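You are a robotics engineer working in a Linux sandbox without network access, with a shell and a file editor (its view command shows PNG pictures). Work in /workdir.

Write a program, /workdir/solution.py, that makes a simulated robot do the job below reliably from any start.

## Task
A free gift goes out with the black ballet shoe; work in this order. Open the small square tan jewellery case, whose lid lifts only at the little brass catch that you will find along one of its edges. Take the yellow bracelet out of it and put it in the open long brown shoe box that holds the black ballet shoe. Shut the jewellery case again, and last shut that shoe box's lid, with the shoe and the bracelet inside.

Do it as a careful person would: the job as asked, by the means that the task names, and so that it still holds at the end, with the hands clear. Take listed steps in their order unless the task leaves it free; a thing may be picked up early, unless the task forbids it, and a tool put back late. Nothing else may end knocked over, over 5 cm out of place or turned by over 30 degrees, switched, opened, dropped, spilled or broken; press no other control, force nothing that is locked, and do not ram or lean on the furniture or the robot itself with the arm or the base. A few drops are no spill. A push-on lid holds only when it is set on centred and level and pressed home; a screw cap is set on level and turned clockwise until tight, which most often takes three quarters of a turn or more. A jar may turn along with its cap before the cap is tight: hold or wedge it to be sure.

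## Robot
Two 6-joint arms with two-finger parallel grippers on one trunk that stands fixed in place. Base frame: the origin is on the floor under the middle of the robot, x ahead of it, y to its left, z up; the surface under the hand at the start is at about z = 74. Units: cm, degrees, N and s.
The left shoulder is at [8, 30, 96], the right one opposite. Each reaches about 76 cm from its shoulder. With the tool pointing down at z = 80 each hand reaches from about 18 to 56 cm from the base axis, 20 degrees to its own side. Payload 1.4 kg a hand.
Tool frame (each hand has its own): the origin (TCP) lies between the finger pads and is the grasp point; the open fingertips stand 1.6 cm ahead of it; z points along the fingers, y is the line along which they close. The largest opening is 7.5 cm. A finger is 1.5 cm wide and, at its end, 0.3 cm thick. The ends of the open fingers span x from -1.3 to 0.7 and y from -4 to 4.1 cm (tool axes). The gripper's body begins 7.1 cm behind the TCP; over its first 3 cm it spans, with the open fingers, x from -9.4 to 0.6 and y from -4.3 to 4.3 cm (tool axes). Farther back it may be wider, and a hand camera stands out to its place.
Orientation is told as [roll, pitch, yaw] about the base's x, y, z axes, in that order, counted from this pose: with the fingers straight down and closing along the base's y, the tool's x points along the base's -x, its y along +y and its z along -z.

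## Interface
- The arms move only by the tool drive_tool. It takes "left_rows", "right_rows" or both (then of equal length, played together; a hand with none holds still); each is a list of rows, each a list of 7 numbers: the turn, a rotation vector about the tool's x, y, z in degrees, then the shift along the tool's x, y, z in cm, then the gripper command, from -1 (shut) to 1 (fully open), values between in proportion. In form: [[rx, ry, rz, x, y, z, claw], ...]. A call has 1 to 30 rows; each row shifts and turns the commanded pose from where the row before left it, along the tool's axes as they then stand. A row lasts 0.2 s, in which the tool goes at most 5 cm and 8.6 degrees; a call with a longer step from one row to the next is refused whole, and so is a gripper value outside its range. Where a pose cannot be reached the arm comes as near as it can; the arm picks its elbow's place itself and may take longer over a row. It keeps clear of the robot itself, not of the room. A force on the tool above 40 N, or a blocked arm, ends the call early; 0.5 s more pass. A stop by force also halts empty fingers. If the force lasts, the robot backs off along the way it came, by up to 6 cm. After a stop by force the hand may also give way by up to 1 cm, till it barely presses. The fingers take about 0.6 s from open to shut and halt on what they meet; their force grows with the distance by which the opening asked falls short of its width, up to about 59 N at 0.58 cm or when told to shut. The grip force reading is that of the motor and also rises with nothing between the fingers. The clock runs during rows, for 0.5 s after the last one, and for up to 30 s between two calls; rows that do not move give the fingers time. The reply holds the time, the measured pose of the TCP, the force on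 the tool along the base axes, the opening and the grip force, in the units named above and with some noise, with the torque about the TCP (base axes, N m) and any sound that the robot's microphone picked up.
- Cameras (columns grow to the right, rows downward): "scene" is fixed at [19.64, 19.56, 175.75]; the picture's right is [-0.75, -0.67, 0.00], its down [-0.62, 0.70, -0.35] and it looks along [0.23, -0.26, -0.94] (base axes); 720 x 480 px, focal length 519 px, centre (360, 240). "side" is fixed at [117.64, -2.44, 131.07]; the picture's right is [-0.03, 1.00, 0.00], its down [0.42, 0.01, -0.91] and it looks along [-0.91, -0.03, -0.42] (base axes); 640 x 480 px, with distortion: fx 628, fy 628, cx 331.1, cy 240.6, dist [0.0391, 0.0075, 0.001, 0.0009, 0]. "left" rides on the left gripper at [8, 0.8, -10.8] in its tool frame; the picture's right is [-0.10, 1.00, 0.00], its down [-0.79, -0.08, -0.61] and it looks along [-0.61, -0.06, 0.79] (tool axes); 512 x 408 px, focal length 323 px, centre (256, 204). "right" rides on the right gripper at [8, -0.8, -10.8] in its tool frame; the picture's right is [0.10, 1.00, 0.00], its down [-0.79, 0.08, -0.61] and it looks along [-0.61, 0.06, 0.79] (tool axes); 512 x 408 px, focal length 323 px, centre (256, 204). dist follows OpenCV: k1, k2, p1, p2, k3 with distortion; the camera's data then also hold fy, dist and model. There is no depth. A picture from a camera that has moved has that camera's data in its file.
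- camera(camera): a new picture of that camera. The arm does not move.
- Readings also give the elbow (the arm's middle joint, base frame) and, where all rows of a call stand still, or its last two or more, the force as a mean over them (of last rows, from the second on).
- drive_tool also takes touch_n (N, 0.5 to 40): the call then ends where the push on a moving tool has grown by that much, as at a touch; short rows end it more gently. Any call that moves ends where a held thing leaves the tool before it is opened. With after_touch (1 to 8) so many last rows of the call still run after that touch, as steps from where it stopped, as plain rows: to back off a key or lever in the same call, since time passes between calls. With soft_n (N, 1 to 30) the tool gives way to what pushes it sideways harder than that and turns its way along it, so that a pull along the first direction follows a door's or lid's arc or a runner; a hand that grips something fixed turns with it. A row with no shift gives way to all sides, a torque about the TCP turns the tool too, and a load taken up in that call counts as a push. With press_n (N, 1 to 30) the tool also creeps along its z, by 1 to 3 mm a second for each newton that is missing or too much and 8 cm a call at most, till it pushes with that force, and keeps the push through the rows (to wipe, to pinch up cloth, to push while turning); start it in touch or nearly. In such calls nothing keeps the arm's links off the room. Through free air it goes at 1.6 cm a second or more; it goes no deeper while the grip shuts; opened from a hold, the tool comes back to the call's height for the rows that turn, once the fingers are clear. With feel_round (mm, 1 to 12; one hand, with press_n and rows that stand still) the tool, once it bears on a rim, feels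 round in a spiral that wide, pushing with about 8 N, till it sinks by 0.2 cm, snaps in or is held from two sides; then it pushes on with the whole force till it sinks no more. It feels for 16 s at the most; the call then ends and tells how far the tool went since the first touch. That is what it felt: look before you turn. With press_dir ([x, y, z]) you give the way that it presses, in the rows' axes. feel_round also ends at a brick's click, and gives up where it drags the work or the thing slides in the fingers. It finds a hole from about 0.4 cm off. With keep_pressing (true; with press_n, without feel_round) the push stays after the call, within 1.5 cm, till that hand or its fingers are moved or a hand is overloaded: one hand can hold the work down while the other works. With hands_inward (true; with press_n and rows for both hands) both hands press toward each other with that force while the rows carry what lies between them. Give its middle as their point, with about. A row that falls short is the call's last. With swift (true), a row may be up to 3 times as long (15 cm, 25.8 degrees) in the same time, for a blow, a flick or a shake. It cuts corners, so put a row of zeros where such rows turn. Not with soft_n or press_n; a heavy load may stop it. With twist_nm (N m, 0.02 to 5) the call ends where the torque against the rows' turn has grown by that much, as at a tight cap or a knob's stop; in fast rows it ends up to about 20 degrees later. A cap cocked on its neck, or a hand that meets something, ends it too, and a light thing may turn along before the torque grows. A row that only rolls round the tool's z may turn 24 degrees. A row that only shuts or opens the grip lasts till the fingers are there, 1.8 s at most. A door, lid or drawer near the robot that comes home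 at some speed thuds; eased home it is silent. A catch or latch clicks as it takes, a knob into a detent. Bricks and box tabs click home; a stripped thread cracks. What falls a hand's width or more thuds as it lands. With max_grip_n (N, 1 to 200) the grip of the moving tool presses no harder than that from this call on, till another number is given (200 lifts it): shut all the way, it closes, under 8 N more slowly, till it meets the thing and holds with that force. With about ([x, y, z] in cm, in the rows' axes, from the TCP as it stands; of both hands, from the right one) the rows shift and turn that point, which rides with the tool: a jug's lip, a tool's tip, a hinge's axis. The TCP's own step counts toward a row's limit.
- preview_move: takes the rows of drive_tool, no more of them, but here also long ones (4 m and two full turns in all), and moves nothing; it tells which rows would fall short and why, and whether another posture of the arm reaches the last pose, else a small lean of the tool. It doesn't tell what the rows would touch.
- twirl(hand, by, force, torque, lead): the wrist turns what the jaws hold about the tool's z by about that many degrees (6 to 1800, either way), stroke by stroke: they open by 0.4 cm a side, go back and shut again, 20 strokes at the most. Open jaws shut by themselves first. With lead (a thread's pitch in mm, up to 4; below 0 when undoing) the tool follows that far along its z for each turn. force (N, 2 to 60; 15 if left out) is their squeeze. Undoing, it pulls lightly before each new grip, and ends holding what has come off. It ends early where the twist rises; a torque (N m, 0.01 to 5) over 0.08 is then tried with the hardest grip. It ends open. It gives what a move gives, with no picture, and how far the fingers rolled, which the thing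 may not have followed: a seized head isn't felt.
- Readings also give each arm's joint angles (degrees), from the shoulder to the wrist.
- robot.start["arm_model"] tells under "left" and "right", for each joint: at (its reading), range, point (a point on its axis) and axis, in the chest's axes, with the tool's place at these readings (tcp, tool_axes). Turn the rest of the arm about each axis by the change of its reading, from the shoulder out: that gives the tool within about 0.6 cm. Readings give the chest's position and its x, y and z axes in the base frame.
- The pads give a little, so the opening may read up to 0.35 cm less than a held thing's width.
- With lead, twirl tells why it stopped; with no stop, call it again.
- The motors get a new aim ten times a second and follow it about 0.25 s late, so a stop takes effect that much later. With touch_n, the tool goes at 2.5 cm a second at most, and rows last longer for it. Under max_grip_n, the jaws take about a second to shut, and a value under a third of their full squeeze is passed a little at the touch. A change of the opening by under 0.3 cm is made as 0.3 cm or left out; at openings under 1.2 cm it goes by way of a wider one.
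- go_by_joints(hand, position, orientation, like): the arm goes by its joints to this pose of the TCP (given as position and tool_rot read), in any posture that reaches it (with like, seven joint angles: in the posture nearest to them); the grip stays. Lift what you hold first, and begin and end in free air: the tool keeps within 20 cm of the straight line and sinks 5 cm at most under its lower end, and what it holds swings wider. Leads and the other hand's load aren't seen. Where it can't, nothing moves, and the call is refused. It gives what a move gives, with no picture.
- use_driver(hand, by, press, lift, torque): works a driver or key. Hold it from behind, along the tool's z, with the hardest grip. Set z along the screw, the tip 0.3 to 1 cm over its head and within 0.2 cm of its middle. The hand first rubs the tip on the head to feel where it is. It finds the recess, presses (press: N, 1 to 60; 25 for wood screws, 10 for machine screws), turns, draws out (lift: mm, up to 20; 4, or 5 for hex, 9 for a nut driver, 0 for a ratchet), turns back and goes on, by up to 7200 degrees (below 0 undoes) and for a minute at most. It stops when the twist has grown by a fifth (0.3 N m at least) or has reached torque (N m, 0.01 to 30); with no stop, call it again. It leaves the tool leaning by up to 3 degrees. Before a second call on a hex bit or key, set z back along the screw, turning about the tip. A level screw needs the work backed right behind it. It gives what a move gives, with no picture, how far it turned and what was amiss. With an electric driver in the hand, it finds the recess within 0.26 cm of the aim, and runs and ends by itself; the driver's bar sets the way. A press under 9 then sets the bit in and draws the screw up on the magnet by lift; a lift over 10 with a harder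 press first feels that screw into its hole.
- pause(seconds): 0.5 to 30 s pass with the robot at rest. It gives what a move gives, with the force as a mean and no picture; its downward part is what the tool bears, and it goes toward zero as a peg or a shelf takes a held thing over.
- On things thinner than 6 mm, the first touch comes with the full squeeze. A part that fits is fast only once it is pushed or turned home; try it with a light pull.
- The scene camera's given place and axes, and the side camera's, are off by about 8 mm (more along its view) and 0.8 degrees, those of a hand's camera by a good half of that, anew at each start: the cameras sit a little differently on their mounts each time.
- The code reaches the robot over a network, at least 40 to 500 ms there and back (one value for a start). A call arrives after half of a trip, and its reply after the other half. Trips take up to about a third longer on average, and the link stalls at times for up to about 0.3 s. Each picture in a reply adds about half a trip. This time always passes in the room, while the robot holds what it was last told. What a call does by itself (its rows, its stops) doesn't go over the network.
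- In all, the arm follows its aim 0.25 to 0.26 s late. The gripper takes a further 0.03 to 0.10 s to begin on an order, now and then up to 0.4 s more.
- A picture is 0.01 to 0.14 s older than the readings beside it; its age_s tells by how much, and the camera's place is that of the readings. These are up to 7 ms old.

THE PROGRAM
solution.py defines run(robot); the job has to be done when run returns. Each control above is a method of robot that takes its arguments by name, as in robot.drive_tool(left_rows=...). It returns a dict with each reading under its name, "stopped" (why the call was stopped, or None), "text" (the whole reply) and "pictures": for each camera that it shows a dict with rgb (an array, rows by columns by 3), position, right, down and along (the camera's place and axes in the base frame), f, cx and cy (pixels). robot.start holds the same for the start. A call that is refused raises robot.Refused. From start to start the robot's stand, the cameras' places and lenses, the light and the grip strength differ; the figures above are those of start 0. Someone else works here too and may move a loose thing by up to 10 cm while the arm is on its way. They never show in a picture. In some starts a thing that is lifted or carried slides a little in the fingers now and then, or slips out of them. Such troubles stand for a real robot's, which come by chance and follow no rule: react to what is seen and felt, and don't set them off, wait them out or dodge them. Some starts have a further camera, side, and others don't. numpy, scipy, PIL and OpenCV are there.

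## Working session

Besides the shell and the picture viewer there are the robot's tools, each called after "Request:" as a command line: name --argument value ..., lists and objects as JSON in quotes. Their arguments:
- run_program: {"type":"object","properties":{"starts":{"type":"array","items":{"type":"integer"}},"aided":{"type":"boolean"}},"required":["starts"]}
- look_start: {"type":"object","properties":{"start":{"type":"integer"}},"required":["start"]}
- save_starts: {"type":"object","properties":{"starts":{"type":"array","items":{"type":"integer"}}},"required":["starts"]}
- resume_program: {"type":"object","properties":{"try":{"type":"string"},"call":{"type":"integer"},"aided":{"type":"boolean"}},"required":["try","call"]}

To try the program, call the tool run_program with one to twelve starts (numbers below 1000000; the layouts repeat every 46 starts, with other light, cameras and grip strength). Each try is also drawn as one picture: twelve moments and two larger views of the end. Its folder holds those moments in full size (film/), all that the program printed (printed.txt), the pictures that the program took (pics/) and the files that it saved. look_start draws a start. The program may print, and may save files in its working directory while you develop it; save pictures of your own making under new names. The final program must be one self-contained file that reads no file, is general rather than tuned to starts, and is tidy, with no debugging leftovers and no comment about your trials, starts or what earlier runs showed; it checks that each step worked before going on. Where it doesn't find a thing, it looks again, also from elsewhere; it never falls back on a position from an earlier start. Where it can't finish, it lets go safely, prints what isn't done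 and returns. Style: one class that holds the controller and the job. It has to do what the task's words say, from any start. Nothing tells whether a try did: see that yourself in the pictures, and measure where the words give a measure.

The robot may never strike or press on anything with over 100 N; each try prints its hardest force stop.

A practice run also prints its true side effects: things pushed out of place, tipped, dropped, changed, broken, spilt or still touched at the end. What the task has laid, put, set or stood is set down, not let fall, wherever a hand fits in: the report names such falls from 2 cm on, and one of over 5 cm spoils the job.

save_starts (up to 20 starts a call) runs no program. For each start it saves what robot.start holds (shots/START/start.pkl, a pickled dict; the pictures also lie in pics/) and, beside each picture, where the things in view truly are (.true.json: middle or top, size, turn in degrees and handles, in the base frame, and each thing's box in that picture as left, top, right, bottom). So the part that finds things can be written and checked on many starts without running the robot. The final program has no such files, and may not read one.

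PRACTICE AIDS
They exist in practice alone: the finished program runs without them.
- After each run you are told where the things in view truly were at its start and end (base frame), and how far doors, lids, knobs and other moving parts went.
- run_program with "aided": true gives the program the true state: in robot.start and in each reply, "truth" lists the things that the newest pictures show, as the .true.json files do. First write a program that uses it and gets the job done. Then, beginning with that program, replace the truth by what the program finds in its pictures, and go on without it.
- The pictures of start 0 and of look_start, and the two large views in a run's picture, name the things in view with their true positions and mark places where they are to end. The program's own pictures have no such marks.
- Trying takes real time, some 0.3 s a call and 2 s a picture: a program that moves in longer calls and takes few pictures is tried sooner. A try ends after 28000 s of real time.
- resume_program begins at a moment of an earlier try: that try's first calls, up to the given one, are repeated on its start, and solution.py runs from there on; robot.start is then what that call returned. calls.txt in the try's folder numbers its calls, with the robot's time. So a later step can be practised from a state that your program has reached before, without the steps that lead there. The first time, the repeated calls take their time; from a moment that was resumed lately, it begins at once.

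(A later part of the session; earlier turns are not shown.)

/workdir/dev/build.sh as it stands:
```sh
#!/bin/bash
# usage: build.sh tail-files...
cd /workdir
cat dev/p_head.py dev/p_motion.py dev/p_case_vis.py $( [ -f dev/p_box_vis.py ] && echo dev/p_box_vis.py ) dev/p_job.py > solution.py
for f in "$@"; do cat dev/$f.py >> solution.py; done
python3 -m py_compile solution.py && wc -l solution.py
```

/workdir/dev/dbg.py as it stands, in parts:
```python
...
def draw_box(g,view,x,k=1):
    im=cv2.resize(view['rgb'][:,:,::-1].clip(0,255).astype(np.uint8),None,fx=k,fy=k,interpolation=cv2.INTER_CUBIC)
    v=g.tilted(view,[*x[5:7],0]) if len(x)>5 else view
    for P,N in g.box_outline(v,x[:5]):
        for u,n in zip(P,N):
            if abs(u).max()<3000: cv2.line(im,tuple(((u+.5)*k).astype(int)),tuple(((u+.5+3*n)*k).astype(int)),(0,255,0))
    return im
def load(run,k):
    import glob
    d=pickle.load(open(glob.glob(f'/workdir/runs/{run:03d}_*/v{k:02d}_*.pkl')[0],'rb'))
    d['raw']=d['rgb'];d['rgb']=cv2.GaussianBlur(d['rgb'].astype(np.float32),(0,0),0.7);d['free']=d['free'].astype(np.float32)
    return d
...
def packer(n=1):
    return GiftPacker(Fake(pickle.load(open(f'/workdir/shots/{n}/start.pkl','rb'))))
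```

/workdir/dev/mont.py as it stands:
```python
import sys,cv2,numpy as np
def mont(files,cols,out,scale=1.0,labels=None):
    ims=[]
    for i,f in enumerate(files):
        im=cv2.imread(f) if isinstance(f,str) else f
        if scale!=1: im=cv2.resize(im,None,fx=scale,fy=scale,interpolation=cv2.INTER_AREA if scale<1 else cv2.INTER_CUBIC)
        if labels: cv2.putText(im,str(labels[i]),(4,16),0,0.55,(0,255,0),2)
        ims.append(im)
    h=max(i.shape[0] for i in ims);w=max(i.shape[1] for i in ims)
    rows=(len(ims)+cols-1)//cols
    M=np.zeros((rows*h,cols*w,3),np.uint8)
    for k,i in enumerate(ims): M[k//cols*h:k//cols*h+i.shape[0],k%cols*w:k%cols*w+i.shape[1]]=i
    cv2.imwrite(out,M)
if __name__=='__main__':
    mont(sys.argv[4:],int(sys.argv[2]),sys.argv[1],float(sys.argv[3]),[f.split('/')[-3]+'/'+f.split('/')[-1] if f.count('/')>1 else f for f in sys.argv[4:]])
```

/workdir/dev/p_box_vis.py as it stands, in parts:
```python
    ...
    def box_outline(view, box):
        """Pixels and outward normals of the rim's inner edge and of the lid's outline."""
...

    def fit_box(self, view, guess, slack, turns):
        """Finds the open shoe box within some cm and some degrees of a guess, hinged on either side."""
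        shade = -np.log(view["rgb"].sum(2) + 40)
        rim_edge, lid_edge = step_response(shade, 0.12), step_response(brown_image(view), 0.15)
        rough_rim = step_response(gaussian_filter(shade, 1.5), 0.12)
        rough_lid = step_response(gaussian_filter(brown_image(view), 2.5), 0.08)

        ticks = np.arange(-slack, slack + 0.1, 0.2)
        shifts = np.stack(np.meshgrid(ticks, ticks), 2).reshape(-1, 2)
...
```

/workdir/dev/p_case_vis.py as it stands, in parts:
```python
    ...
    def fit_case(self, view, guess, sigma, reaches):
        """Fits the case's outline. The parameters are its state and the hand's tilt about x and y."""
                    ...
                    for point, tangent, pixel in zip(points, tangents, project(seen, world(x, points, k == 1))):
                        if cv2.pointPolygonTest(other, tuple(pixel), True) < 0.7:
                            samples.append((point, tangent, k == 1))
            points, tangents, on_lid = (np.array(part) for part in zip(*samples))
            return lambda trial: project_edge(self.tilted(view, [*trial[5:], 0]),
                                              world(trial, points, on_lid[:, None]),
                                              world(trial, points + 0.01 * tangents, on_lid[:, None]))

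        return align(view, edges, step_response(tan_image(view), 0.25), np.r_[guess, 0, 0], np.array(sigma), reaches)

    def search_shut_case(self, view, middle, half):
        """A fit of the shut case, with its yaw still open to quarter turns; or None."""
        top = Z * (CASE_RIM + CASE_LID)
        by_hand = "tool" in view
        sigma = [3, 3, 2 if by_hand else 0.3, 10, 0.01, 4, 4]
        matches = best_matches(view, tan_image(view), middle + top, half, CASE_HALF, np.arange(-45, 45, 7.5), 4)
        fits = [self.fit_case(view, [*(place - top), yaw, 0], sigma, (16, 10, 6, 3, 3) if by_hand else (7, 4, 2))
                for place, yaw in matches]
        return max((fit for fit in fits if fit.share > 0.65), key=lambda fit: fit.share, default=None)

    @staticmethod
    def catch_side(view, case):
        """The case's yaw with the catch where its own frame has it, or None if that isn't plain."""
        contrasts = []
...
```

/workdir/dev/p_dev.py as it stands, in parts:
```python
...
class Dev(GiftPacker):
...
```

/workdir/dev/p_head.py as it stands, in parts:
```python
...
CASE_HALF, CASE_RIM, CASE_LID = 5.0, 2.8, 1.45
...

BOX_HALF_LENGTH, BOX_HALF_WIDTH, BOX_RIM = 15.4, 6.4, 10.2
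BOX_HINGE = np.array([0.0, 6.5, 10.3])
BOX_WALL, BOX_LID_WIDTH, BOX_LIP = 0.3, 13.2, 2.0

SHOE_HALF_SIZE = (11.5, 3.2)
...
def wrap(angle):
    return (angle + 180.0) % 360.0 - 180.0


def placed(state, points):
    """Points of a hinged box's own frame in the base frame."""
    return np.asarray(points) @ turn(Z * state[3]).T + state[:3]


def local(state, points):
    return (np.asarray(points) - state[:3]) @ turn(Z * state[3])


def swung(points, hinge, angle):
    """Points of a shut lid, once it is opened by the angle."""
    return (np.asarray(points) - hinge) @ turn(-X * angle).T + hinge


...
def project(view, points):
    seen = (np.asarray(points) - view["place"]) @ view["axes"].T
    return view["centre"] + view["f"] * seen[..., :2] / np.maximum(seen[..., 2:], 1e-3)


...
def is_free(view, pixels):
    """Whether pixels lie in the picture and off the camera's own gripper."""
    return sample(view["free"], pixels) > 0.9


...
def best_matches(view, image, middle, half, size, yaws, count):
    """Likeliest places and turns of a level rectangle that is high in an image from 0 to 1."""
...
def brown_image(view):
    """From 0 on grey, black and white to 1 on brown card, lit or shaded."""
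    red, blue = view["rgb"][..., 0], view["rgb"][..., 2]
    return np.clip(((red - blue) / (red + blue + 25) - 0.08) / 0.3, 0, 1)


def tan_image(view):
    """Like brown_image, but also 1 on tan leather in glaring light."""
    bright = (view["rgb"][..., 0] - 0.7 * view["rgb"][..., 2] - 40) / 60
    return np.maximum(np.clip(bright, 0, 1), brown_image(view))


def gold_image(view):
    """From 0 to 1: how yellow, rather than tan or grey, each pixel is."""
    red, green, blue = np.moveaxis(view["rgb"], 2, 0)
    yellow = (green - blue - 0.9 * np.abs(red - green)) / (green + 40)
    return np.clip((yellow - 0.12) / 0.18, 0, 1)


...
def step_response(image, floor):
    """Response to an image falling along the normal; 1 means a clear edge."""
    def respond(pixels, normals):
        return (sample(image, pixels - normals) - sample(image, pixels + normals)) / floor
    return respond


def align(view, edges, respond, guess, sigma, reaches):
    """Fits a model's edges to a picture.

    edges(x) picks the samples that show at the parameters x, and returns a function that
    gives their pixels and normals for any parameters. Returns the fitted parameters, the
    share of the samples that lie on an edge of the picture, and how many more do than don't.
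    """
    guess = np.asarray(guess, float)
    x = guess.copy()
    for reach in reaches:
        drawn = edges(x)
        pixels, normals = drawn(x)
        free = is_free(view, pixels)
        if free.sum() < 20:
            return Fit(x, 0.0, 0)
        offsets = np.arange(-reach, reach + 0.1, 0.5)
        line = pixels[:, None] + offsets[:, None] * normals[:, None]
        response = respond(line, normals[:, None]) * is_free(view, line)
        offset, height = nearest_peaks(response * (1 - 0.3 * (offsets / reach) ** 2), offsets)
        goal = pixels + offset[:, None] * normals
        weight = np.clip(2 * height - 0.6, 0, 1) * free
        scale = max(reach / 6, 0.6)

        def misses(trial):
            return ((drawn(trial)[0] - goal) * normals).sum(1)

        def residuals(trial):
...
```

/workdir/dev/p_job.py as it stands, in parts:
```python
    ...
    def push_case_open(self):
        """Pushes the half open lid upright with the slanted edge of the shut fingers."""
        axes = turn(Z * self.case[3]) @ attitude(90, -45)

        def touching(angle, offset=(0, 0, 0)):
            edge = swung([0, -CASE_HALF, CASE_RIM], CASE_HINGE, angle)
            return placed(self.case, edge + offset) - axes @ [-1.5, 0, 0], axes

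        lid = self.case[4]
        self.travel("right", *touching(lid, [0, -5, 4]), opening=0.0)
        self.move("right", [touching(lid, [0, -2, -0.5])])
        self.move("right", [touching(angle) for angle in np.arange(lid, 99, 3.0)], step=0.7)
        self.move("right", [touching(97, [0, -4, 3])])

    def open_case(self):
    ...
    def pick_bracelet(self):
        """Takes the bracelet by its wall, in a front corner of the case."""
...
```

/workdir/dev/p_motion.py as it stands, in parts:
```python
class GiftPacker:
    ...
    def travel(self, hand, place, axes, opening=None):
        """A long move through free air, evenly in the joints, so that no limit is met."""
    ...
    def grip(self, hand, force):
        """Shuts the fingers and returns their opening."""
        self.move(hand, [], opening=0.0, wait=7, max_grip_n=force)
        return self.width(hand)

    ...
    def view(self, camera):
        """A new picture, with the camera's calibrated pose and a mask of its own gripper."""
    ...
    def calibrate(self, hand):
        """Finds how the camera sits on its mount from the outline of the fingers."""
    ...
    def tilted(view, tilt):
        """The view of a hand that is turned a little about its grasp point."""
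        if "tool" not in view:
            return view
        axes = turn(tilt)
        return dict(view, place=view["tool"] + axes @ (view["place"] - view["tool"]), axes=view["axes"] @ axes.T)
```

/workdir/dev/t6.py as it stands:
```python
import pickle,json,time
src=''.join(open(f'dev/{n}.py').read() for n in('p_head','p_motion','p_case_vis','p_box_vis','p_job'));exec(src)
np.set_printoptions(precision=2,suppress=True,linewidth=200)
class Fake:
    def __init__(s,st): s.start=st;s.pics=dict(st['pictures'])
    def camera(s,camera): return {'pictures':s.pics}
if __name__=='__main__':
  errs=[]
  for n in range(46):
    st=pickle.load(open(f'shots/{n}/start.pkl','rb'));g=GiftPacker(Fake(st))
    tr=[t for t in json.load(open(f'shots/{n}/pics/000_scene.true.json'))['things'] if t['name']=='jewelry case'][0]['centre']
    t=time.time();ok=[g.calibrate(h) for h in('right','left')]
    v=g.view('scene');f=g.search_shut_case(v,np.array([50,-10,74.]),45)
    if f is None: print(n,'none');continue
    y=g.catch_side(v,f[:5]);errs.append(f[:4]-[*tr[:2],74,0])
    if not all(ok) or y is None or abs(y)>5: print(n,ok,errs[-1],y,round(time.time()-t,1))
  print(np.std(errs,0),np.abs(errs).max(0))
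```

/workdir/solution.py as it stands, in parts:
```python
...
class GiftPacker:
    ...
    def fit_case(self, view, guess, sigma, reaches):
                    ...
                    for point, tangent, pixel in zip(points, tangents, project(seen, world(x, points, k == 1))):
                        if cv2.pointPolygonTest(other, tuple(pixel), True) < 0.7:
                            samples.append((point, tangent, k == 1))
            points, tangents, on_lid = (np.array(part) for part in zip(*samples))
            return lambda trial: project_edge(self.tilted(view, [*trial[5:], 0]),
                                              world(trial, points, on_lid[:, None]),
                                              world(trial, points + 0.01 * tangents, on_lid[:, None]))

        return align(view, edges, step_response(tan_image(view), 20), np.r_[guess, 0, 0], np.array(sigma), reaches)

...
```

View /workdir/dev/m1.png

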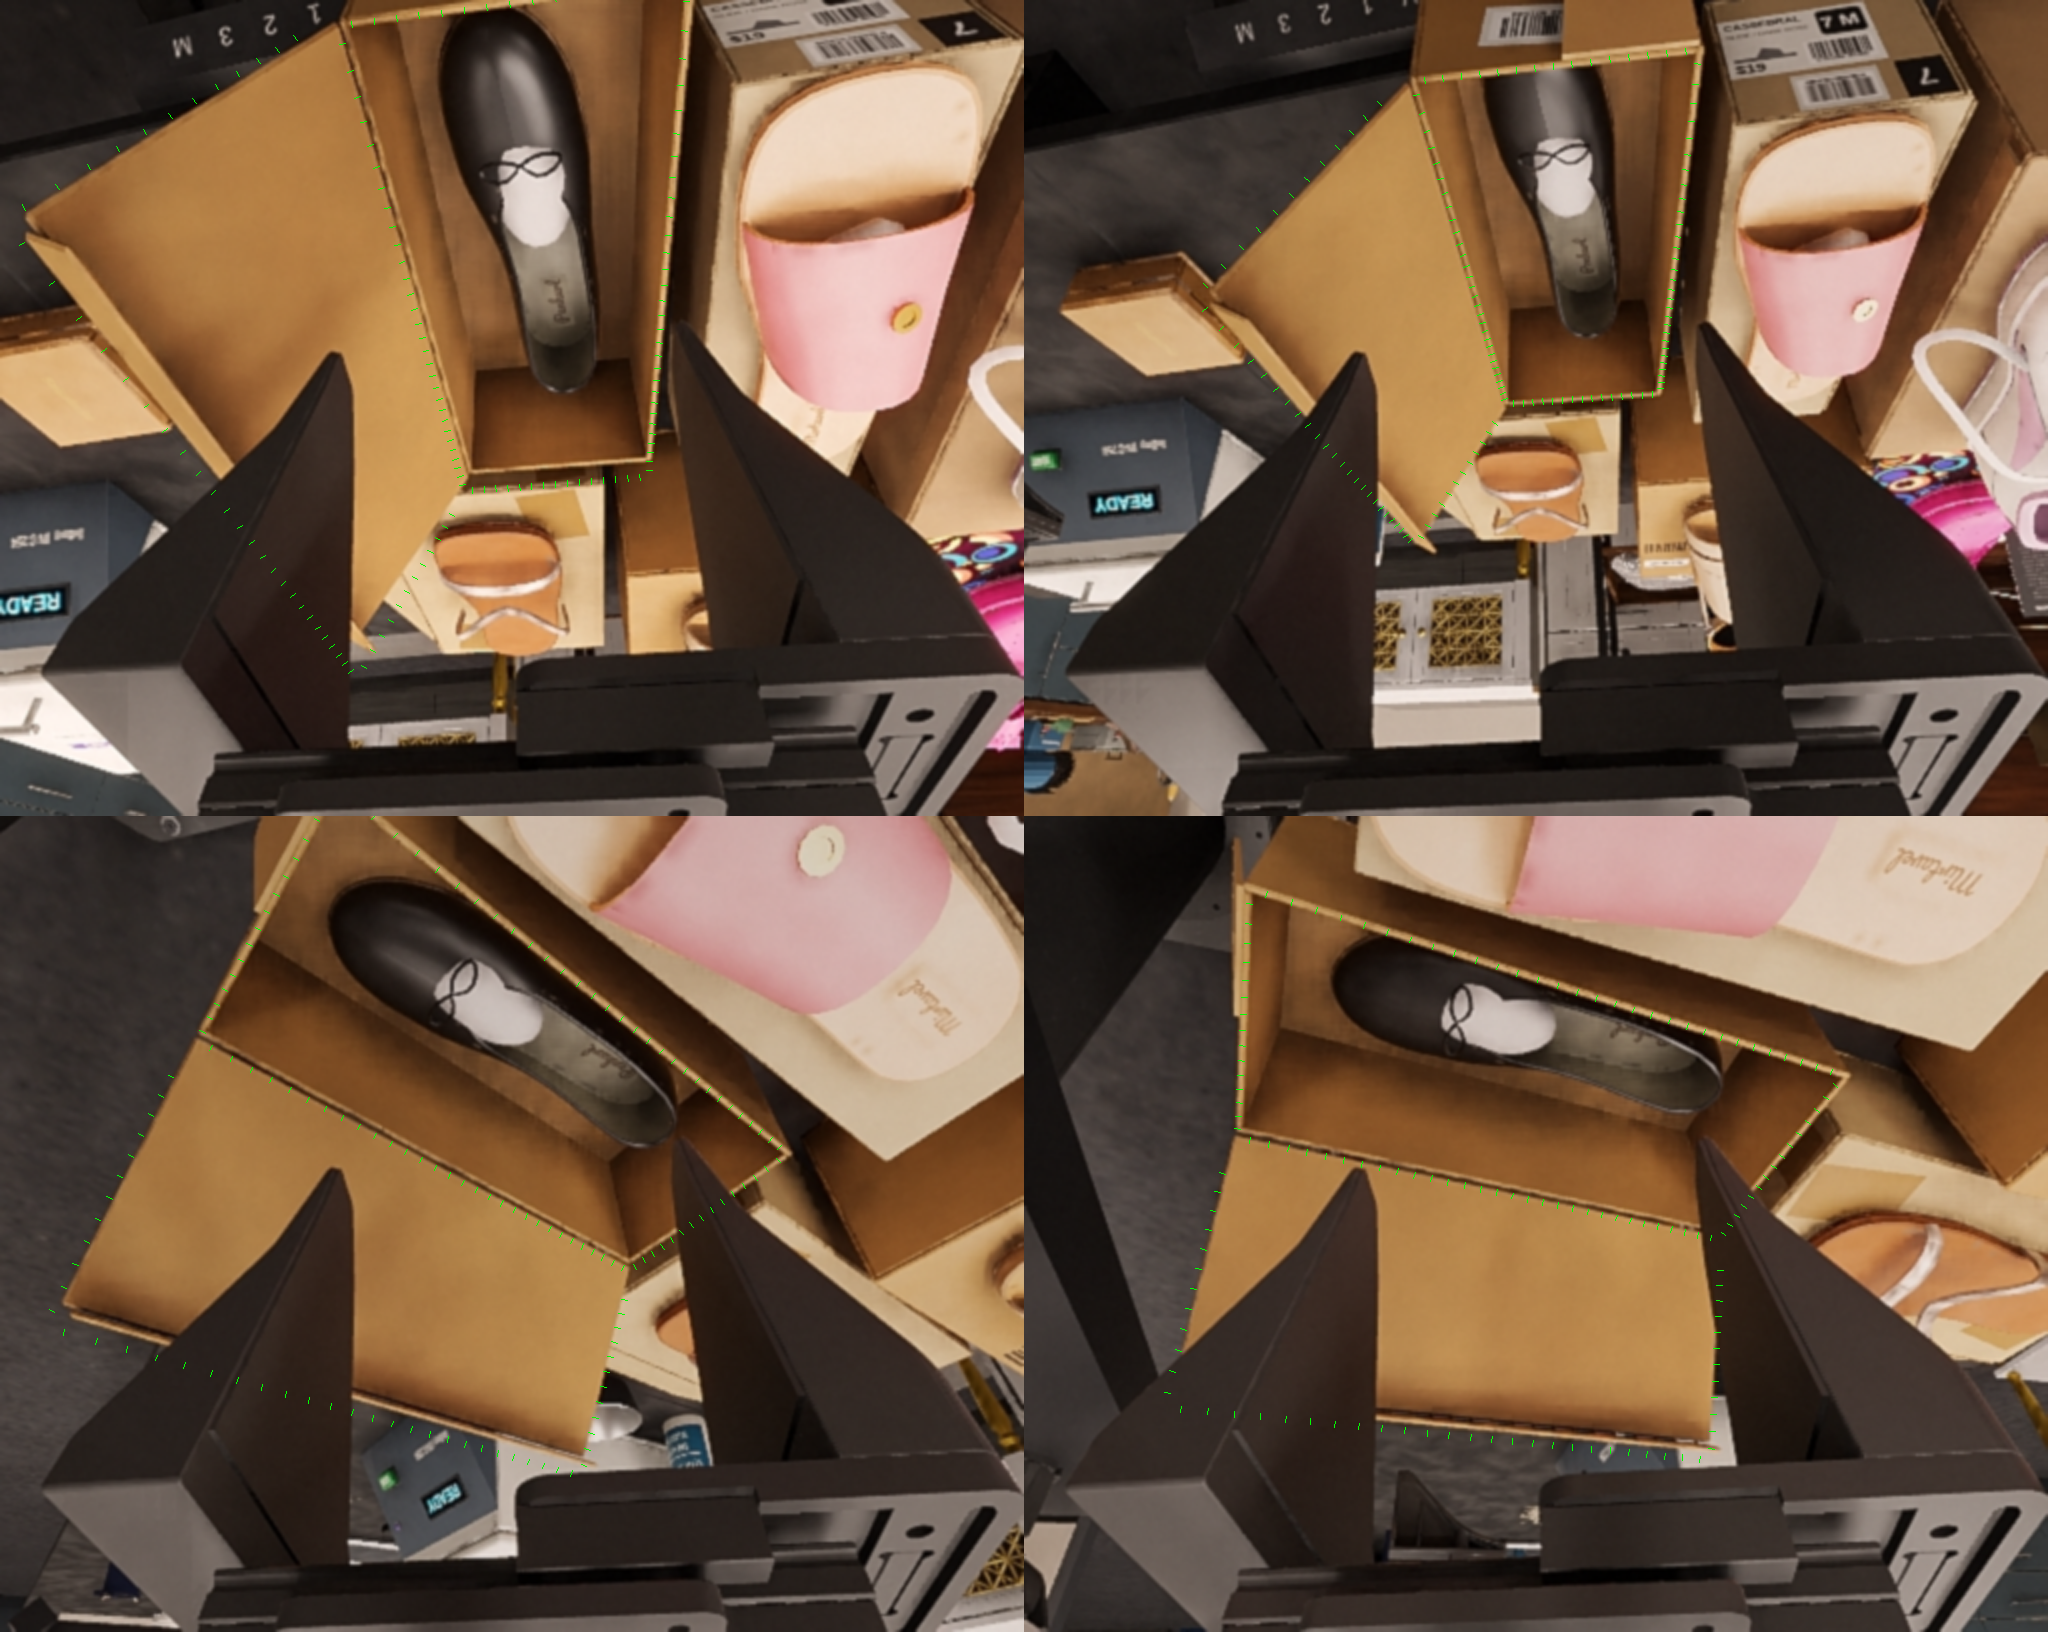

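```bash
cd /workdir; cat > dev/t11.py <<'EOF'
exec(open('/workdir/dev/t6.py').read().split("if __name__")[0]);exec(open('/workdir/dev/dbg.py').read())
from mont import mont
g=packer();V={k:load(6,k) for k in (3,4,6,7)}
# corners: (sx (+1 near end), sy (+1 hinge), kind)
obs={4:[((1,1,'r'),(390,82)),((1,-1,'r'),(676,48)),((-1,-1,'r'),(638,394)),((-1,1,'r'),(482,403)),((1,0,'l'),(186,292)),((1,0,'t'),(200,315)),((-1,0,'t'),(411,550))],
6:[((1,1,'r'),(200,214)),((-1,-1,'r'),(790,337)),((-1,1,'r'),(628,449)),((1,0,'l'),(64,488)),((-1,0,'l'),(584,642)),((-1,0,'t'),(595,649))],
7:[((1,-1,'r'),(219,67)),((1,1,'r'),(214,314)),((-1,-1,'r'),(823,261)),((-1,0,'l'),(683,626)),((-1,0,'t'),(696,632))],
3:[((1,1,'r'),(342,22)),((-1,-1,'r'),(650,458)),((-1,1,'r'),(468,472)),((1,0,'l'),(26,218)),((1,0,'t'),(28,234)),((-1,0,'t'),(374,651))]}
box=np.array([41.9,16.2,74,174,120])
def res(p):
    L,W,LL,LW,lip=p[:5];out=[]
    for i,(k,o) in enumerate(obs.items()):
        q=p[5+6*i:11+6*i];v=g.tilted(V[k],q[3:])
        for (sx,sy,kind),uv in o:
            P=np.array([sx*L,sy*W,10.2]) if kind=='r' else swung(np.array([sx*LL,6.43-LW,10.3-(lip if kind=='t' else 0)]),np.array([0,6.43,10.3]),120)
            out+=list(project(v,placed(box,P)+q[:3])-(np.array(uv)/2-.5))
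        out+=list(q[:3]/0.6)+list(q[3:]/4)
    return np.array(out)
r=least_squares(res,np.r_[14.3,6.1,14.4,13,2,np.zeros(24)]);print(r.x[:5]);print(r.x[5:].reshape(4,6));print(r.fun)
EOF
python3 dev/t11.py
```

```text
[14.59  6.29 14.72 13.08  0.85]
[[ 0.49  0.63 -0.24 -0.13 -2.6  -1.24]
 [ 0.16  0.42 -0.6   0.83 -2.55 -0.83]
 [-0.02  0.27 -0.41  0.41 -2.71 -0.88]
 [ 0.22  0.69 -0.06  0.55 -2.71 -1.18]]
[-1.14  0.48  0.73 -0.14 -0.19 -0.41  1.55  1.   -0.61  3.78  0.86 -3.95 -1.42 -0.64  0.81  1.05 -0.39 -0.03 -0.65 -0.31  1.39  0.9  -0.2   0.45  0.83 -1.06 -1.52  0.07  0.36  0.75 -0.52 -1.36  0.26
  0.7  -1.01  0.21 -0.64 -0.21  0.51  0.76 -0.97 -0.47  0.59 -0.55  1.01  1.14 -1.35 -0.96 -0.03  0.45 -0.69  0.1  -0.68 -0.22 -0.78 -0.1   0.52  0.01  1.61  1.   -4.31  2.44  4.65 -2.3  -1.76 -0.91
  0.37  1.15 -0.1   0.14 -0.68 -0.3 ]
```

```bash
cd /workdir; python3 - <<'EOF'
h=open('dev/p_head.py').read()
h=h.replace("BOX_HALF_LENGTH, BOX_HALF_WIDTH, BOX_RIM = 15.4, 6.4, 10.2","BOX_HALF_LENGTH, BOX_HALF_WIDTH, BOX_RIM = 14.7, 6.4, 10.2").replace("[0.0, 6.5, 10.3]","[0.0, 6.45, 10.3]").replace("0.3, 13.2, 2.0","0.3, 13.1, 2.0")
h=h.replace('''def align(view,''','''def explore(view, drawn, respond, guess, sigma):
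    """A rough fit from afar, by a random search that narrows round its best trials."""
    random = np.random.default_rng()
    trials = guess + sigma * random.standard_normal((4000, len(guess)))
    middle = guess
    for _ in range(12):
        pixels, normals = drawn(middle)
        slopes = np.array([(drawn(middle + step)[0] - pixels) / step.sum() for step in np.diag(sigma / 10)])
        moved = pixels + np.tensordot(trials - middle, slopes, 1)
        score = (respond(moved, normals).clip(0, 1) * is_free(view, moved)).sum(-1)
        best = trials[np.argsort((((trials - guess) / sigma) ** 2).sum(1) - score)[:80]]
        first, second, third = best[random.integers(len(best), size=(3, 1200))]
        trials = np.r_[best, first + random.uniform(0, 0.7, (1200, 1)) * (second - third)]
        middle = best[0]
    return middle


def align(view,''')
open('dev/p_head.py','w').write(h)
b=open('dev/p_box_vis.py').read()
a=b.index("    def fit_box")
b=b[:a]+'''    def fit_box(self, view, guess, sigma):
        """Fits the open shoe box. The parameters are its state and the hand's tilt about x and y."""
        guess, sigma = np.r_[guess, 0, 0], np.array(sigma)
        shade, brown = -np.log(view["rgb"].sum(2) + 40), brown_image(view)
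        on_rim = len(self.box_outline(view, guess)[0][0])

        def drawn(x):
            return [np.concatenate(part) for part in zip(*self.box_outline(self.tilted(view, [*x[5:], 0]), x))]

        def response(blur):
            rim = step_response(gaussian_filter(shade, blur), 0.15)
            lid = step_response(gaussian_filter(brown, blur), 0.2)
            return lambda pixels, normals: np.concatenate(
                [rim(pixels[..., :on_rim, :], normals[:on_rim]), lid(pixels[..., on_rim:, :], normals[on_rim:])], -1)

        rough = explore(view, drawn, response(1.5), guess, sigma)
        return align(view, lambda _: drawn, response(0.3), rough, sigma, (5, 3, 2))

    def search_box(self, view, middle, half):
        """A fit of the open brown box round a shoe that isn't brown; or None."""
        matches = best_matches(view, 1 - brown_image(view), middle + Z * 2, half, SHOE_HALF_SIZE,
                               np.arange(-90, 90, 7.5), 2)
        fits = [self.fit_box(view, [*place[:2], middle[2], wrap(yaw + side), 115], [1.5, 1.5, 1, 6, 12, 3, 3])
                for place, yaw in matches for side in (0, 180)]
        return max((fit for fit in fits if fit.share > 0.55), key=lambda fit: fit.support, default=None)
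'''
open('dev/p_box_vis.py','w').write(b)
h=open('dev/p_head.py').read()
h=h.replace('''        line = pixels[:, None] + offsets[:, None] * normals[:, None]
        response = respond(line, normals[:, None]) * is_free(view, line)
''','''        lines = pixels + offsets[:, None, None] * normals
        response = (respond(lines, normals) * is_free(view, lines)).T
''')
open('dev/p_head.py','w').write(h)
EOF
cat > dev/t10.py <<'EOF'
exec(open('/workdir/dev/t6.py').read().split("if __name__")[0]);exec(open('/workdir/dev/dbg.py').read())
from mont import mont
g=packer();V=[load(6,k) for k in (3,4,6,7)]
rg=np.random.default_rng(1);ims=[]
for v in V:
    for i in range(6):
        t=time.time();f=g.fit_box(v,np.array([41.9,16.2,74,174,120])+rg.normal(size=5)*[1.3,1.3,0,1,2],[1.5,1.5,.7,2,4,3,3]);print(f.x,round(f.share,2),f.support,round(time.time()-t,1))
    print();ims.append(draw_box(g,v,f.x,1))
mont(ims,2,'dev/m1.png')
EOF
python3 dev/t10.py
```

```text
[ 42.17  17.51  73.86 175.02 123.06   1.77  -2.82] 0.92 97 0.3
[ 41.86  16.19  74.63 174.72 116.9   -1.74  -2.25] 0.85 81 0.3
[ 41.86  16.18  74.64 174.72 116.85  -1.76  -2.24] 0.85 81 0.3
[ 41.86  16.19  74.63 174.72 116.87  -1.74  -2.24] 0.85 83 0.3
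[ 41.95  16.59  73.38 174.71 116.82  -1.09  -1.76] 0.86 83 0.3
[ 41.86  16.15  74.64 174.72 116.75  -1.86  -2.25] 0.85 81 0.3

[ 42.23  16.93  74.72 175.05 119.83  -0.54  -3.86] 0.83 85 0.3
[ 42.46  16.8   73.58 174.92 120.32  -1.11  -2.56] 0.92 107 0.3
[ 42.46  16.95  73.7  174.89 120.96  -0.72  -2.74] 0.86 91 0.3
[ 42.47  17.02  73.7  174.87 121.26  -0.53  -2.75] 0.87 95 0.3
[ 42.46  17.02  73.7  174.87 121.24  -0.54  -2.75] 0.87 95 0.3
[ 42.23  16.94  74.71 175.04 119.88  -0.49  -3.85] 0.84 87 0.3

[ 42.23  17.75  73.33 174.79 125.06   4.36  -3.06] 0.84 78 0.3
[ 42.23  17.75  73.33 174.79 125.06   4.36  -3.06] 0.84 78 0.3
[ 42.23  17.75  73.32 174.8  125.08   4.37  -3.05] 0.84 78 0.3
[ 42.23  17.75  73.33 174.79 125.04   4.35  -3.05] 0.84 78 0.3
[ 42.23  17.75  73.33 174.79 125.07   4.36  -3.06] 0.84 78 0.3
[ 42.22  17.76  73.31 174.82 125.18   4.4   -3.02] 0.84 78 0.3

[ 42.35  17.56  73.14 174.72 124.26   4.24  -3.44] 0.96 99 0.3
[ 42.36  17.55  73.17 174.7  124.28   4.18  -3.47] 0.97 101 0.3
[ 42.35  17.56  73.15 174.72 124.31   4.23  -3.44] 0.97 101 0.3
[ 42.36  17.54  73.15 174.71 123.95   4.2   -3.46] 0.97 100 0.3
[ 42.34  17.56  73.12 174.77 123.58   4.26  -3.38] 0.98 101 0.3
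[ 42.36  17.55  73.16 174.7  124.28   4.2   -3.47] 0.97 101 0.3
```

```bash
cd /workdir; python3 - <<'EOF'
h=open('dev/p_head.py').read()
h=h.replace("def align(view, edges, respond, guess, sigma, reaches):","def align(view, edges, respond, guess, sigma, reaches, start=None):").replace("    x = guess.copy()\n","    x = guess if start is None else start\n")
open('dev/p_head.py','w').write(h)
b=open('dev/p_box_vis.py').read()
b=b.replace("response(0.3), rough, sigma, (5, 3, 2))","response(0.3), guess, sigma, (5, 3, 2), rough)")
open('dev/p_box_vis.py','w').write(b)
EOF
cat > dev/t9.py <<'EOF'
exec(open('/workdir/dev/t6.py').read().split("if __name__")[0]);exec(open('/workdir/dev/dbg.py').read())
from mont import mont
from multiprocessing import Pool
def one(n):
    g=packer(n);th=json.load(open(f'shots/{n}/pics/000_scene.true.json'))['things']
    tb=[t for t in th if t['name']=='long shoe box' and 'top' in t][0]['top']
    v=g.view('scene');t=time.time();b=g.search_box(v,np.array([50,10,74.]),35);t=time.time()-t
    return np.full(8,np.nan) if b is None else np.r_[b.x[:5]-[*tb[:2],74,174,120],b.share,b.support,t]
with Pool(2) as p: R=np.array(p.map(one,range(46)))
print(np.nanmean(R,0),np.nanstd(R,0),np.nanmin(R,0),np.nanmax(R,0),np.where(np.isnan(R[:,0])),sep='\n')
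for n in np.argsort(R[:,5])[:6]: print(n,R[n])
g=packer();rg=np.random.default_rng(1)
for k in (3,4):
    v=load(6,k)
    for i in range(6):
        f=g.fit_box(v,np.array([41.9,16.2,74,174,120])+rg.normal(size=5)*[1.3,1.3,0,1,1],[1.5,1.5,.7,2,.3,3,3]);print(f.x,round(f.share,2),f.support)
EOF
python3 dev/t9.py
cat > dev/t12.py <<'EOF'
exec(open('/workdir/dev/t6.py').read().split("if __name__")[0]);exec(open('/workdir/dev/dbg.py').read())
from multiprocessing import Pool
clipped=tan_image
def lin(view): return (view["rgb"][..., 0] - 0.7 * view["rgb"][..., 2])/80
def mix(view): return 0.35*lin(view)+0.7*brown_image(view)
def mix2(view):
    r,b=view["rgb"][..., 0],view["rgb"][..., 2]
    return 0.4*lin(view)+1.4*(r-b)/(r+b+25)
def mix3(view):
    r,b=view["rgb"][..., 0],view["rgb"][..., 2]
    return 0.6*lin(view)+1.0*(r-b)/(r+b+25)
def one(n):
    global tan_image
    g=packer(n);th=json.load(open(f'shots/{n}/pics/000_scene.true.json'))['things']
    tc=[t for t in th if t['name']=='jewelry case'][0]['centre'];v=g.view('scene')
    tan_image=clipped
    M=best_matches(v,clipped(v),np.array([50,-10,78.25]),35,5,np.arange(-45,45,7.5),4)
    out=[]
    for f in (lin,mix,mix2,mix3):
        tan_image=f
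        fs=[g.fit_case(v,[*p[:2],74,y,0],[3,3,.3,10,.01,4,4],(7,4,2)) for p,y in M]
        good=[np.hypot(*(f.x[:2]-tc[:2]))<4 for f in fs]
        out+=[max([f.share for f,k in zip(fs,good) if k],default=0),max([f.share for f,k in zip(fs,good) if not k],default=0)]
    return out+[good.index(True) if True in good else -1]
with Pool(2) as p: R=np.array(p.map(one,range(46)))
print(R.min(0),np.percentile(R,10,axis=0),np.median(R,0),R.max(0),sep='\n')
g=packer()
for f in (lin,mix,mix2,mix3,clipped):
    tan_image=f;print(f.__name__)
    for k,lid in ((9,0),(10,0),(11,0),(12,55),(13,95),(14,95)):
        v=load(6,k);r=g.fit_case(v,[48.3,-20,74,-2,lid],[1,1,.7,3,15 if lid else .01,2,2],(20,12,6,3,3));print('  ',k,r.x,round(r.share,2),r.support)
EOF
python3 dev/t12.py
```

```text
[   0.11    0.37   -0.81 -351.62    0.27    0.9   109.67    2.15]
[ 0.85  0.86  0.89 36.66  7.37  0.04 11.23  0.21]
[  -1.66   -1.55   -2.81 -360.44  -37.11    0.78   77.      1.09]
[   2.14    2.64    1.   -179.47    3.3     0.96  129.      2.56]
(array([], dtype=int64),)
14 [  -0.38    0.19   -0.7  -359.55    2.28    0.78   77.      2.29]
2 [  -1.08    0.39   -0.07 -359.      1.66    0.81   87.      2.53]
35 [   0.09   -0.02   -0.8  -359.18    1.63    0.82   88.      2.19]
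6 [  -1.13    1.     -1.07 -359.75    1.77    0.83   93.      2.56]
30 [  -0.64    0.68   -0.38 -359.39    2.36    0.83   93.      2.39]
26 [  -0.37   -0.41   -0.19 -358.24    2.68    0.84   95.      2.08]
[ 41.95  17.04  74.63 174.75 120.84   0.98  -2.56] 0.78 66
[ 41.94  16.9   74.59 174.76 120.2    0.53  -2.47] 0.81 72
[ 41.91  16.78  74.57 174.74 119.43   0.15  -2.34] 0.81 72
[ 41.92  16.81  74.58 174.74 119.65   0.25  -2.4 ] 0.83 76
[ 41.87  16.28  74.61 174.73 117.27  -1.44  -2.24] 0.84 79
[ 41.92  16.9   74.59 174.75 120.12   0.53  -2.42] 0.79 68
[ 42.46  16.89  73.66 174.88 120.65  -0.88  -2.68] 0.94 113
[ 42.44  16.8   73.68 174.89 120.17  -1.13  -2.67] 0.94 113
[ 42.43  16.76  73.69 174.89 119.98  -1.24  -2.66] 0.94 111
[ 42.45  16.93  73.71 174.89 120.88  -0.78  -2.74] 0.87 93
[ 42.46  16.92  73.71 174.88 120.86  -0.8   -2.75] 0.87 93
[ 42.22  16.92  74.71 175.02 119.69  -0.54  -3.82] 0.83 83
[0.65 0.25 0.47 0.25 0.48 0.23 0.62 0.23 0.  ]
[0.87 0.31 0.49 0.28 0.54 0.27 0.85 0.28 0.  ]
[0.92 0.51 0.66 0.48 0.89 0.48 0.92 0.49 0.  ]
[0.95 0.65 0.96 0.66 0.98 0.65 0.97 0.66 0.  ]
lin
   9 [ 48.01 -20.27  74.22  -2.8   -0.    -1.22  -2.32] 0.99 106
   10 [ 48.28 -20.17  74.21  -2.18   0.    -2.32  -1.07] 0.96 106
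   11 [ 48.24 -20.1   74.36  -2.17  -0.     0.34  -0.2 ] 0.92 90
   12 [ 48.59 -20.13  73.98  -1.81  58.64   1.19   0.74] 0.8 109
   13 [ 48.37 -20.07  73.92  -1.69  98.58   0.74   0.34] 0.85 139
   14 [ 48.55 -19.79  74.15  -0.57 102.33  -1.96  -1.06] 0.82 112
mix
   9 [ 48.   -20.49  74.66  -2.73  -0.    -1.3   -2.23] 0.95 100
   10 [ 48.31 -20.3   73.97  -2.72   0.    -3.92  -1.05] 0.91 94
   11 [ 48.26 -20.07  74.23  -2.46   0.     0.14  -0.21] 0.72 49
   12 [ 48.62 -20.33  74.12  -1.86  57.44   1.03   0.59] 0.82 120
   13 [ 48.44 -20.3   74.22  -1.71  98.23   0.55   0.1 ] 0.8 124
   14 [ 48.58 -19.71  74.21  -1.16  99.12  -0.37  -0.99] 0.8 106
mix2
   9 [ 48.   -20.47  74.52  -2.75  -0.    -1.39  -2.25] 0.98 106
   10 [ 48.32 -20.25  74.03  -2.83   0.    -3.31  -1.06] 0.92 96
   11 [ 48.26 -20.09  74.24  -2.41   0.     0.14  -0.26] 0.73 50
   12 [ 48.55 -20.43  74.13  -1.8   58.83   0.74   0.84] 0.78 105
   13 [ 48.43 -20.34  74.13  -1.69  98.36   0.3    0.15] 0.83 136
   14 [ 48.58 -19.72  74.2   -1.19 100.4   -0.55  -0.96] 0.8 107
mix3
   9 [ 48.01 -20.39  74.36  -2.77  -0.    -1.36  -2.31] 0.99 107
   10 [ 48.32 -20.23  74.07  -2.9    0.    -3.03  -0.99] 0.91 94
   11 [ 48.26 -20.09  74.26  -2.32   0.     0.18  -0.31] 0.7 43
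   12 [ 48.58 -20.35  74.02  -1.79  58.81   0.7    0.74] 0.79 106
   13 [ 48.41 -20.22  74.02  -1.69  98.28   0.48   0.22] 0.81 124
   14 [ 48.57 -19.69  74.2   -0.87  99.94  -0.54  -1.04] 0.79 103
tan_image
   9 [ 47.82 -20.47  74.33  -2.9   -0.    -1.48  -1.67] 0.95 99
   10 [ 48.31 -20.19  74.03  -2.78   0.    -2.96  -0.99] 0.91 94
   11 [ 48.25 -20.07  74.2   -2.29   0.    -0.14  -0.25] 0.86 77
   12 [ 48.57 -20.43  74.04  -1.84  58.9    0.68   0.77] 0.81 113
   13 [ 48.41 -20.75  73.91  -1.7  100.28  -0.96   0.21] 0.8 124
   14 [ 48.57 -19.73  74.15  -1.08  97.19  -0.91  -0.95] 0.71 72
```

```bash
cd /workdir; python3 - <<'EOF'
h=open('dev/p_head.py').read()
a=h.index("def tan_image");b=h.index("def gold_image")
h=h[:a]+'''def tan_image(view):
    """High on tan leather, even in glaring light, and low on grey."""
    return view["rgb"][..., 0] - 0.7 * view["rgb"][..., 2]


'''+h[b:]
open('dev/p_head.py','w').write(h)
c=open('dev/p_case_vis.py').read()
c=c.replace("step_response(tan_image(view), 0.25)","step_response(tan_image(view), 20)")
a=c.index("    def search_shut_case");b=c.index("    @staticmethod\n    def catch_side")
c=c[:a]+'''    def search_shut_case(self, view, middle, half):
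        """A fit of the shut case, with its yaw still open to quarter turns; or None."""
        top = Z * (CASE_RIM + CASE_LID)
        tan = np.maximum(np.clip((tan_image(view) - 40) / 60, 0, 1), brown_image(view))
        depth, reaches = (2, (16, 10, 6, 3, 3)) if "tool" in view else (0.3, (7, 4, 2))
        for place, yaw in best_matches(view, tan, middle + top, half, CASE_HALF, np.arange(-45, 45, 7.5), 3):
            if self.box is None or np.any(np.abs(local(self.box, place)[:2]) > 17):
                fit = self.fit_case(view, [*(place - top), yaw, 0], [3, 3, depth, 10, 0.01, 4, 4], reaches)
                if fit.share > 0.6:
                    return fit
        return None

'''+c[b:]
open('dev/p_case_vis.py','w').write(c)
b=open('dev/p_box_vis.py').read()
a=b.index("    def search_box")
b=b[:a]+'''    def search_box(self, view, middle, half):
        """A fit of the open brown box round a shoe that isn't brown; or None."""
        for place, yaw in best_matches(view, 1 - brown_image(view), middle + Z * 2, half, SHOE_HALF_SIZE,
                                       np.arange(-90, 90, 7.5), 3):
            fits = [self.fit_box(view, [*place[:2], middle[2], yaw + side, 115], [1.5, 1.5, 1, 6, 12, 3, 3])
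                    for side in (0, 180) * 3]
            best = max(fits, key=lambda fit: fit.support)
            if best.share > 0.65:
                return best
        return None
'''
open('dev/p_box_vis.py','w').write(b)
j=open('dev/p_job.py').read()
j=j.replace('''        self.travel("right", *touching(lid, [0, -5, 4]), opening=0.0)
''','''        self.grip("right", 200)
        self.travel("right", *touching(lid, [0, -5, 4]))
''')
open('dev/p_job.py','w').write(j)
EOF
cat > dev/e3.py <<'EOF'


def run(robot):
    g = Dev(robot)
    g.calibrate("right"); g.calibrate("left")
    g.open_case()
    g.pick_bracelet()
    g.view("scene"); g.view("side")
EOF
dev/build.sh p_dev e3
```

```text
830 solution.py
```

Request:
run_program --starts '[2]' --aided true

```text
start 2: the program crashed; ended at 55 s after 36 calls; force stops 0; side effects: none; picture: runs/007_start2/film.png
truly, at the start (base frame, cm): jewelry case lid middle [53.0, -15.1, 78.0], turned to -0.0 degrees (shut 0.0, open 100.0); long shoe box top [46.9, 21.2, 74.3], turned -96.0 degrees; long shoe box lid middle [46.0, 11.4, 90.6], turned to 120.0 degrees (shut 0.0, open 150.0); slide sandal middle [49.9, 35.4, 87.5], turned -91.0 degrees; narrow shoe box lid middle [52.3, 35.6, 84.2], turned to -0.0 degrees (shut 0.0, open 150.0); long shoe box middle [46.1, 21.3, 79.1], turned -96.0 degrees; ballet shoe middle [46.9, 20.9, 77.4], turned -90.0 degrees; narrow shoe box middle [52.3, 34.9, 79.1], turned -93.0 degrees; jewelry case middle [53.0, -15.0, 75.4], turned 0.0 degrees; sneaker middle [54.3, 49.9, 92.8], turned -87.0 degrees; small carton lid middle [55.8, 53.2, 86.8], turned to -0.0 degrees (shut 0.0, open 150.0); small carton middle [55.8, 54.0, 80.3], turned -89.0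 degrees; UV shoe sanitizer start key middle [69.4, -42.0, 79.6], slid to -0.0 (shut 0.0, open 0.5); jewelled sandal middle [79.2, 12.5, 86.7], turned -96.0 degrees; worn shoe box lid middle [78.0, 10.2, 84.2], turned to -0.0 degrees (shut 0.0, open 150.0); worn shoe box middle [78.8, 12.4, 79.1], turned -96.0 degrees
truly, at the end (base frame, cm): jewelry case lid middle [53.3, -8.8, 81.9], turned to 86.3 degrees (shut 0.0, open 100.0); bracelet middle [53.4, -14.7, 74.9], turned -90.0 degrees; long shoe box top [46.9, 21.2, 74.3], turned -96.0 degrees; long shoe box lid middle [46.0, 11.4, 90.6], turned to 120.0 degrees (shut 0.0, open 150.0); slide sandal middle [49.9, 35.4, 87.5], turned -91.0 degrees; jewelry case middle [53.3, -14.6, 75.4], turned 0.0 degrees; narrow shoe box lid middle [52.3, 35.6, 84.2], turned to -0.0 degrees (shut 0.0, open 150.0); long shoe box middle [46.1, 21.3, 79.1], turned -96.0 degrees; ballet shoe middle [46.9, 20.9, 77.4], turned -90.0 degrees; narrow shoe box middle [52.3, 34.9, 79.1], turned -93.0 degrees; UV shoe sanitizer start key middle [69.4, -42.0, 79.6], slid to -0.0 (shut 0.0, open 0.5); sneaker middle [54.3, 49.9, 92.8], turned -87.0 degrees; small carton lid middle [55.8, 53.2, 86.8], turned to -0.0 degrees (shut 0.0, open 150.0); small carton middle [55.8, 54.0, 80.3], turned -89.0 degrees; wash dish middle [85.0, -17.0, 76.3], turned -90.0 degrees; UV shoe sanitizer middle [88.2, -36.0, 81.7], turned -90.0 degrees
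truly, parts that move: jewelry case lid turns from 0 (shut) to 100 (open) degrees: -0 at the start, -0 to 86.3 on the way, 86.3 at the end; long shoe box lid turns from 0 (shut) to 150 (open) degrees: 120 at the start, 120 to 120 on the way, 120 at the end; narrow shoe box lid turns from 0 (shut) to 150 (open) degrees: -0 at the start, -0 to -0 on the way, -0 at the end; small carton lid turns from 0 (shut) to 150 (open) degrees: -0 at the start, -0 to -0 on the way, -0 at the end; UV shoe sanitizer start key slides from 0 (shut) to 5 (open) mm: -0 at the start, -0 to -0 on the way, -0 at the end; worn shoe box lid turns from 0 (shut) to 150 (open) degrees: -0 at the start, -0 to -0 on the way, -0 at the end; UV shoe sanitizer lid turns from 0 (shut) to 105 (open) degrees: -0 at the start, -0 to -0 on the way, -0 at the end
y([ 53.22, -13.89,  74.11,   0.06,  34.15,  -0.51,   0.19]), share=np.float64(0.58125), support=np.int64(26))
  -> fit_case Fit(x=array([ 53.26, -13.87,  74.2 ,   0.02,  84.33,  -0.11,  -0.01]), share=np.float64(0.8588235294117647), support=np.int64(122))
  -> fit_case Fit(x=array([ 53.26, -13.88,  74.21,   0.01,  84.62,  -0.09,  -0.  ]), share=np.float64(0.8529411764705882), support=np.int64(120))
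  -> fit_case Fit(x=array([ 53.25, -13.89,  74.22,  -0.01,  84.94,  -0.08,  -0.  ]), share=np.float64(0.8588235294117647), support=np.int64(122))
  -> track_case True
== push_case_open
  #32 t49.5 r p [ 53.71 -30.42  81.92] err [-0.22 -1.63 -3.52] [10.3 -0.4  0.2] F [-2.5, 0.3, -0.2] w 0.0 41.0 
  #33 t50.7 r p [ 53.63 -29.12  80.74] err [  0.37 -13.2   -9.15] [11.  -0.7 -0.4] F [-10.1, 3.1, 2.0] w 0.0 40.9 
  #34 t52.0 r p [ 53.48 -25.54  76.08] err [  0.22 -12.62  -9.31] [11.  -0.4 -0.2] F [9.3, -3.1, -3.9] w 0.0 40.6 
  #35 t54.1 r p [ 53.43 -21.35  77.18] err [  0.17 -12.52  -8.7 ] [11.   0.2 -0.5] F [6.3, -1.7, -2.0] w 0.0 40.9 
  #36 t55.3 r p [ 53.74 -25.42  80.46] err [  0.48 -12.7   -8.41] [11.7 -0.9 -0.5] F [3.1, -0.7, -0.1] w 0.0 41.4 
== check_case
Traceback (most recent call last):
  File "solution.py", line 828, in run
    g.open_case()
    ~~~~~~~~~~~^^
  File "solution.py", line 707, in open_case
    self.check_case()
    ~~~~~~~~~~~~~~~^^
  File "solution.py", line 812, in method
    out = getattr(GiftPacker, name)(s, *a, **kw) if not isinstance(GiftPacker.__dict__[name], staticmethod) else getattr(GiftPacker, name)(*a, **kw)
          ~~~~~~~~~~~~~~~~~~~~~~~~~^^^^^^^^^^^^^
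  File "solution.py", line 658, in check_case
    view = self.look_at_case()
  File "solution.py", line 636, in look_at_case
    return self.look_at("right", self.case[:3] + Z * CASE_RIM, yaw, 30)
           ~~~~~~~~~~~~^^^^^^^^^^^^^^^^^^^^^^^^^^^^^^^^^^^^^^^^^^^^^^^^
  File "solution.py", line 456, in look_at
    self.travel(hand, *self.first_reachable(hand, poses, "take a look")[0], opening=OPEN)
                       ~~~~~~~~~~~~~~~~~~~~^^^^^^^^^^^^^^^^^^^^^^^^^^^^
  File "solution.py", line 307, in first_reachable
    raise RuntimeError(f"the {hand} hand can't reach far enough to {purpose}")
RuntimeError: the right hand can't reach far enough to take a look
```

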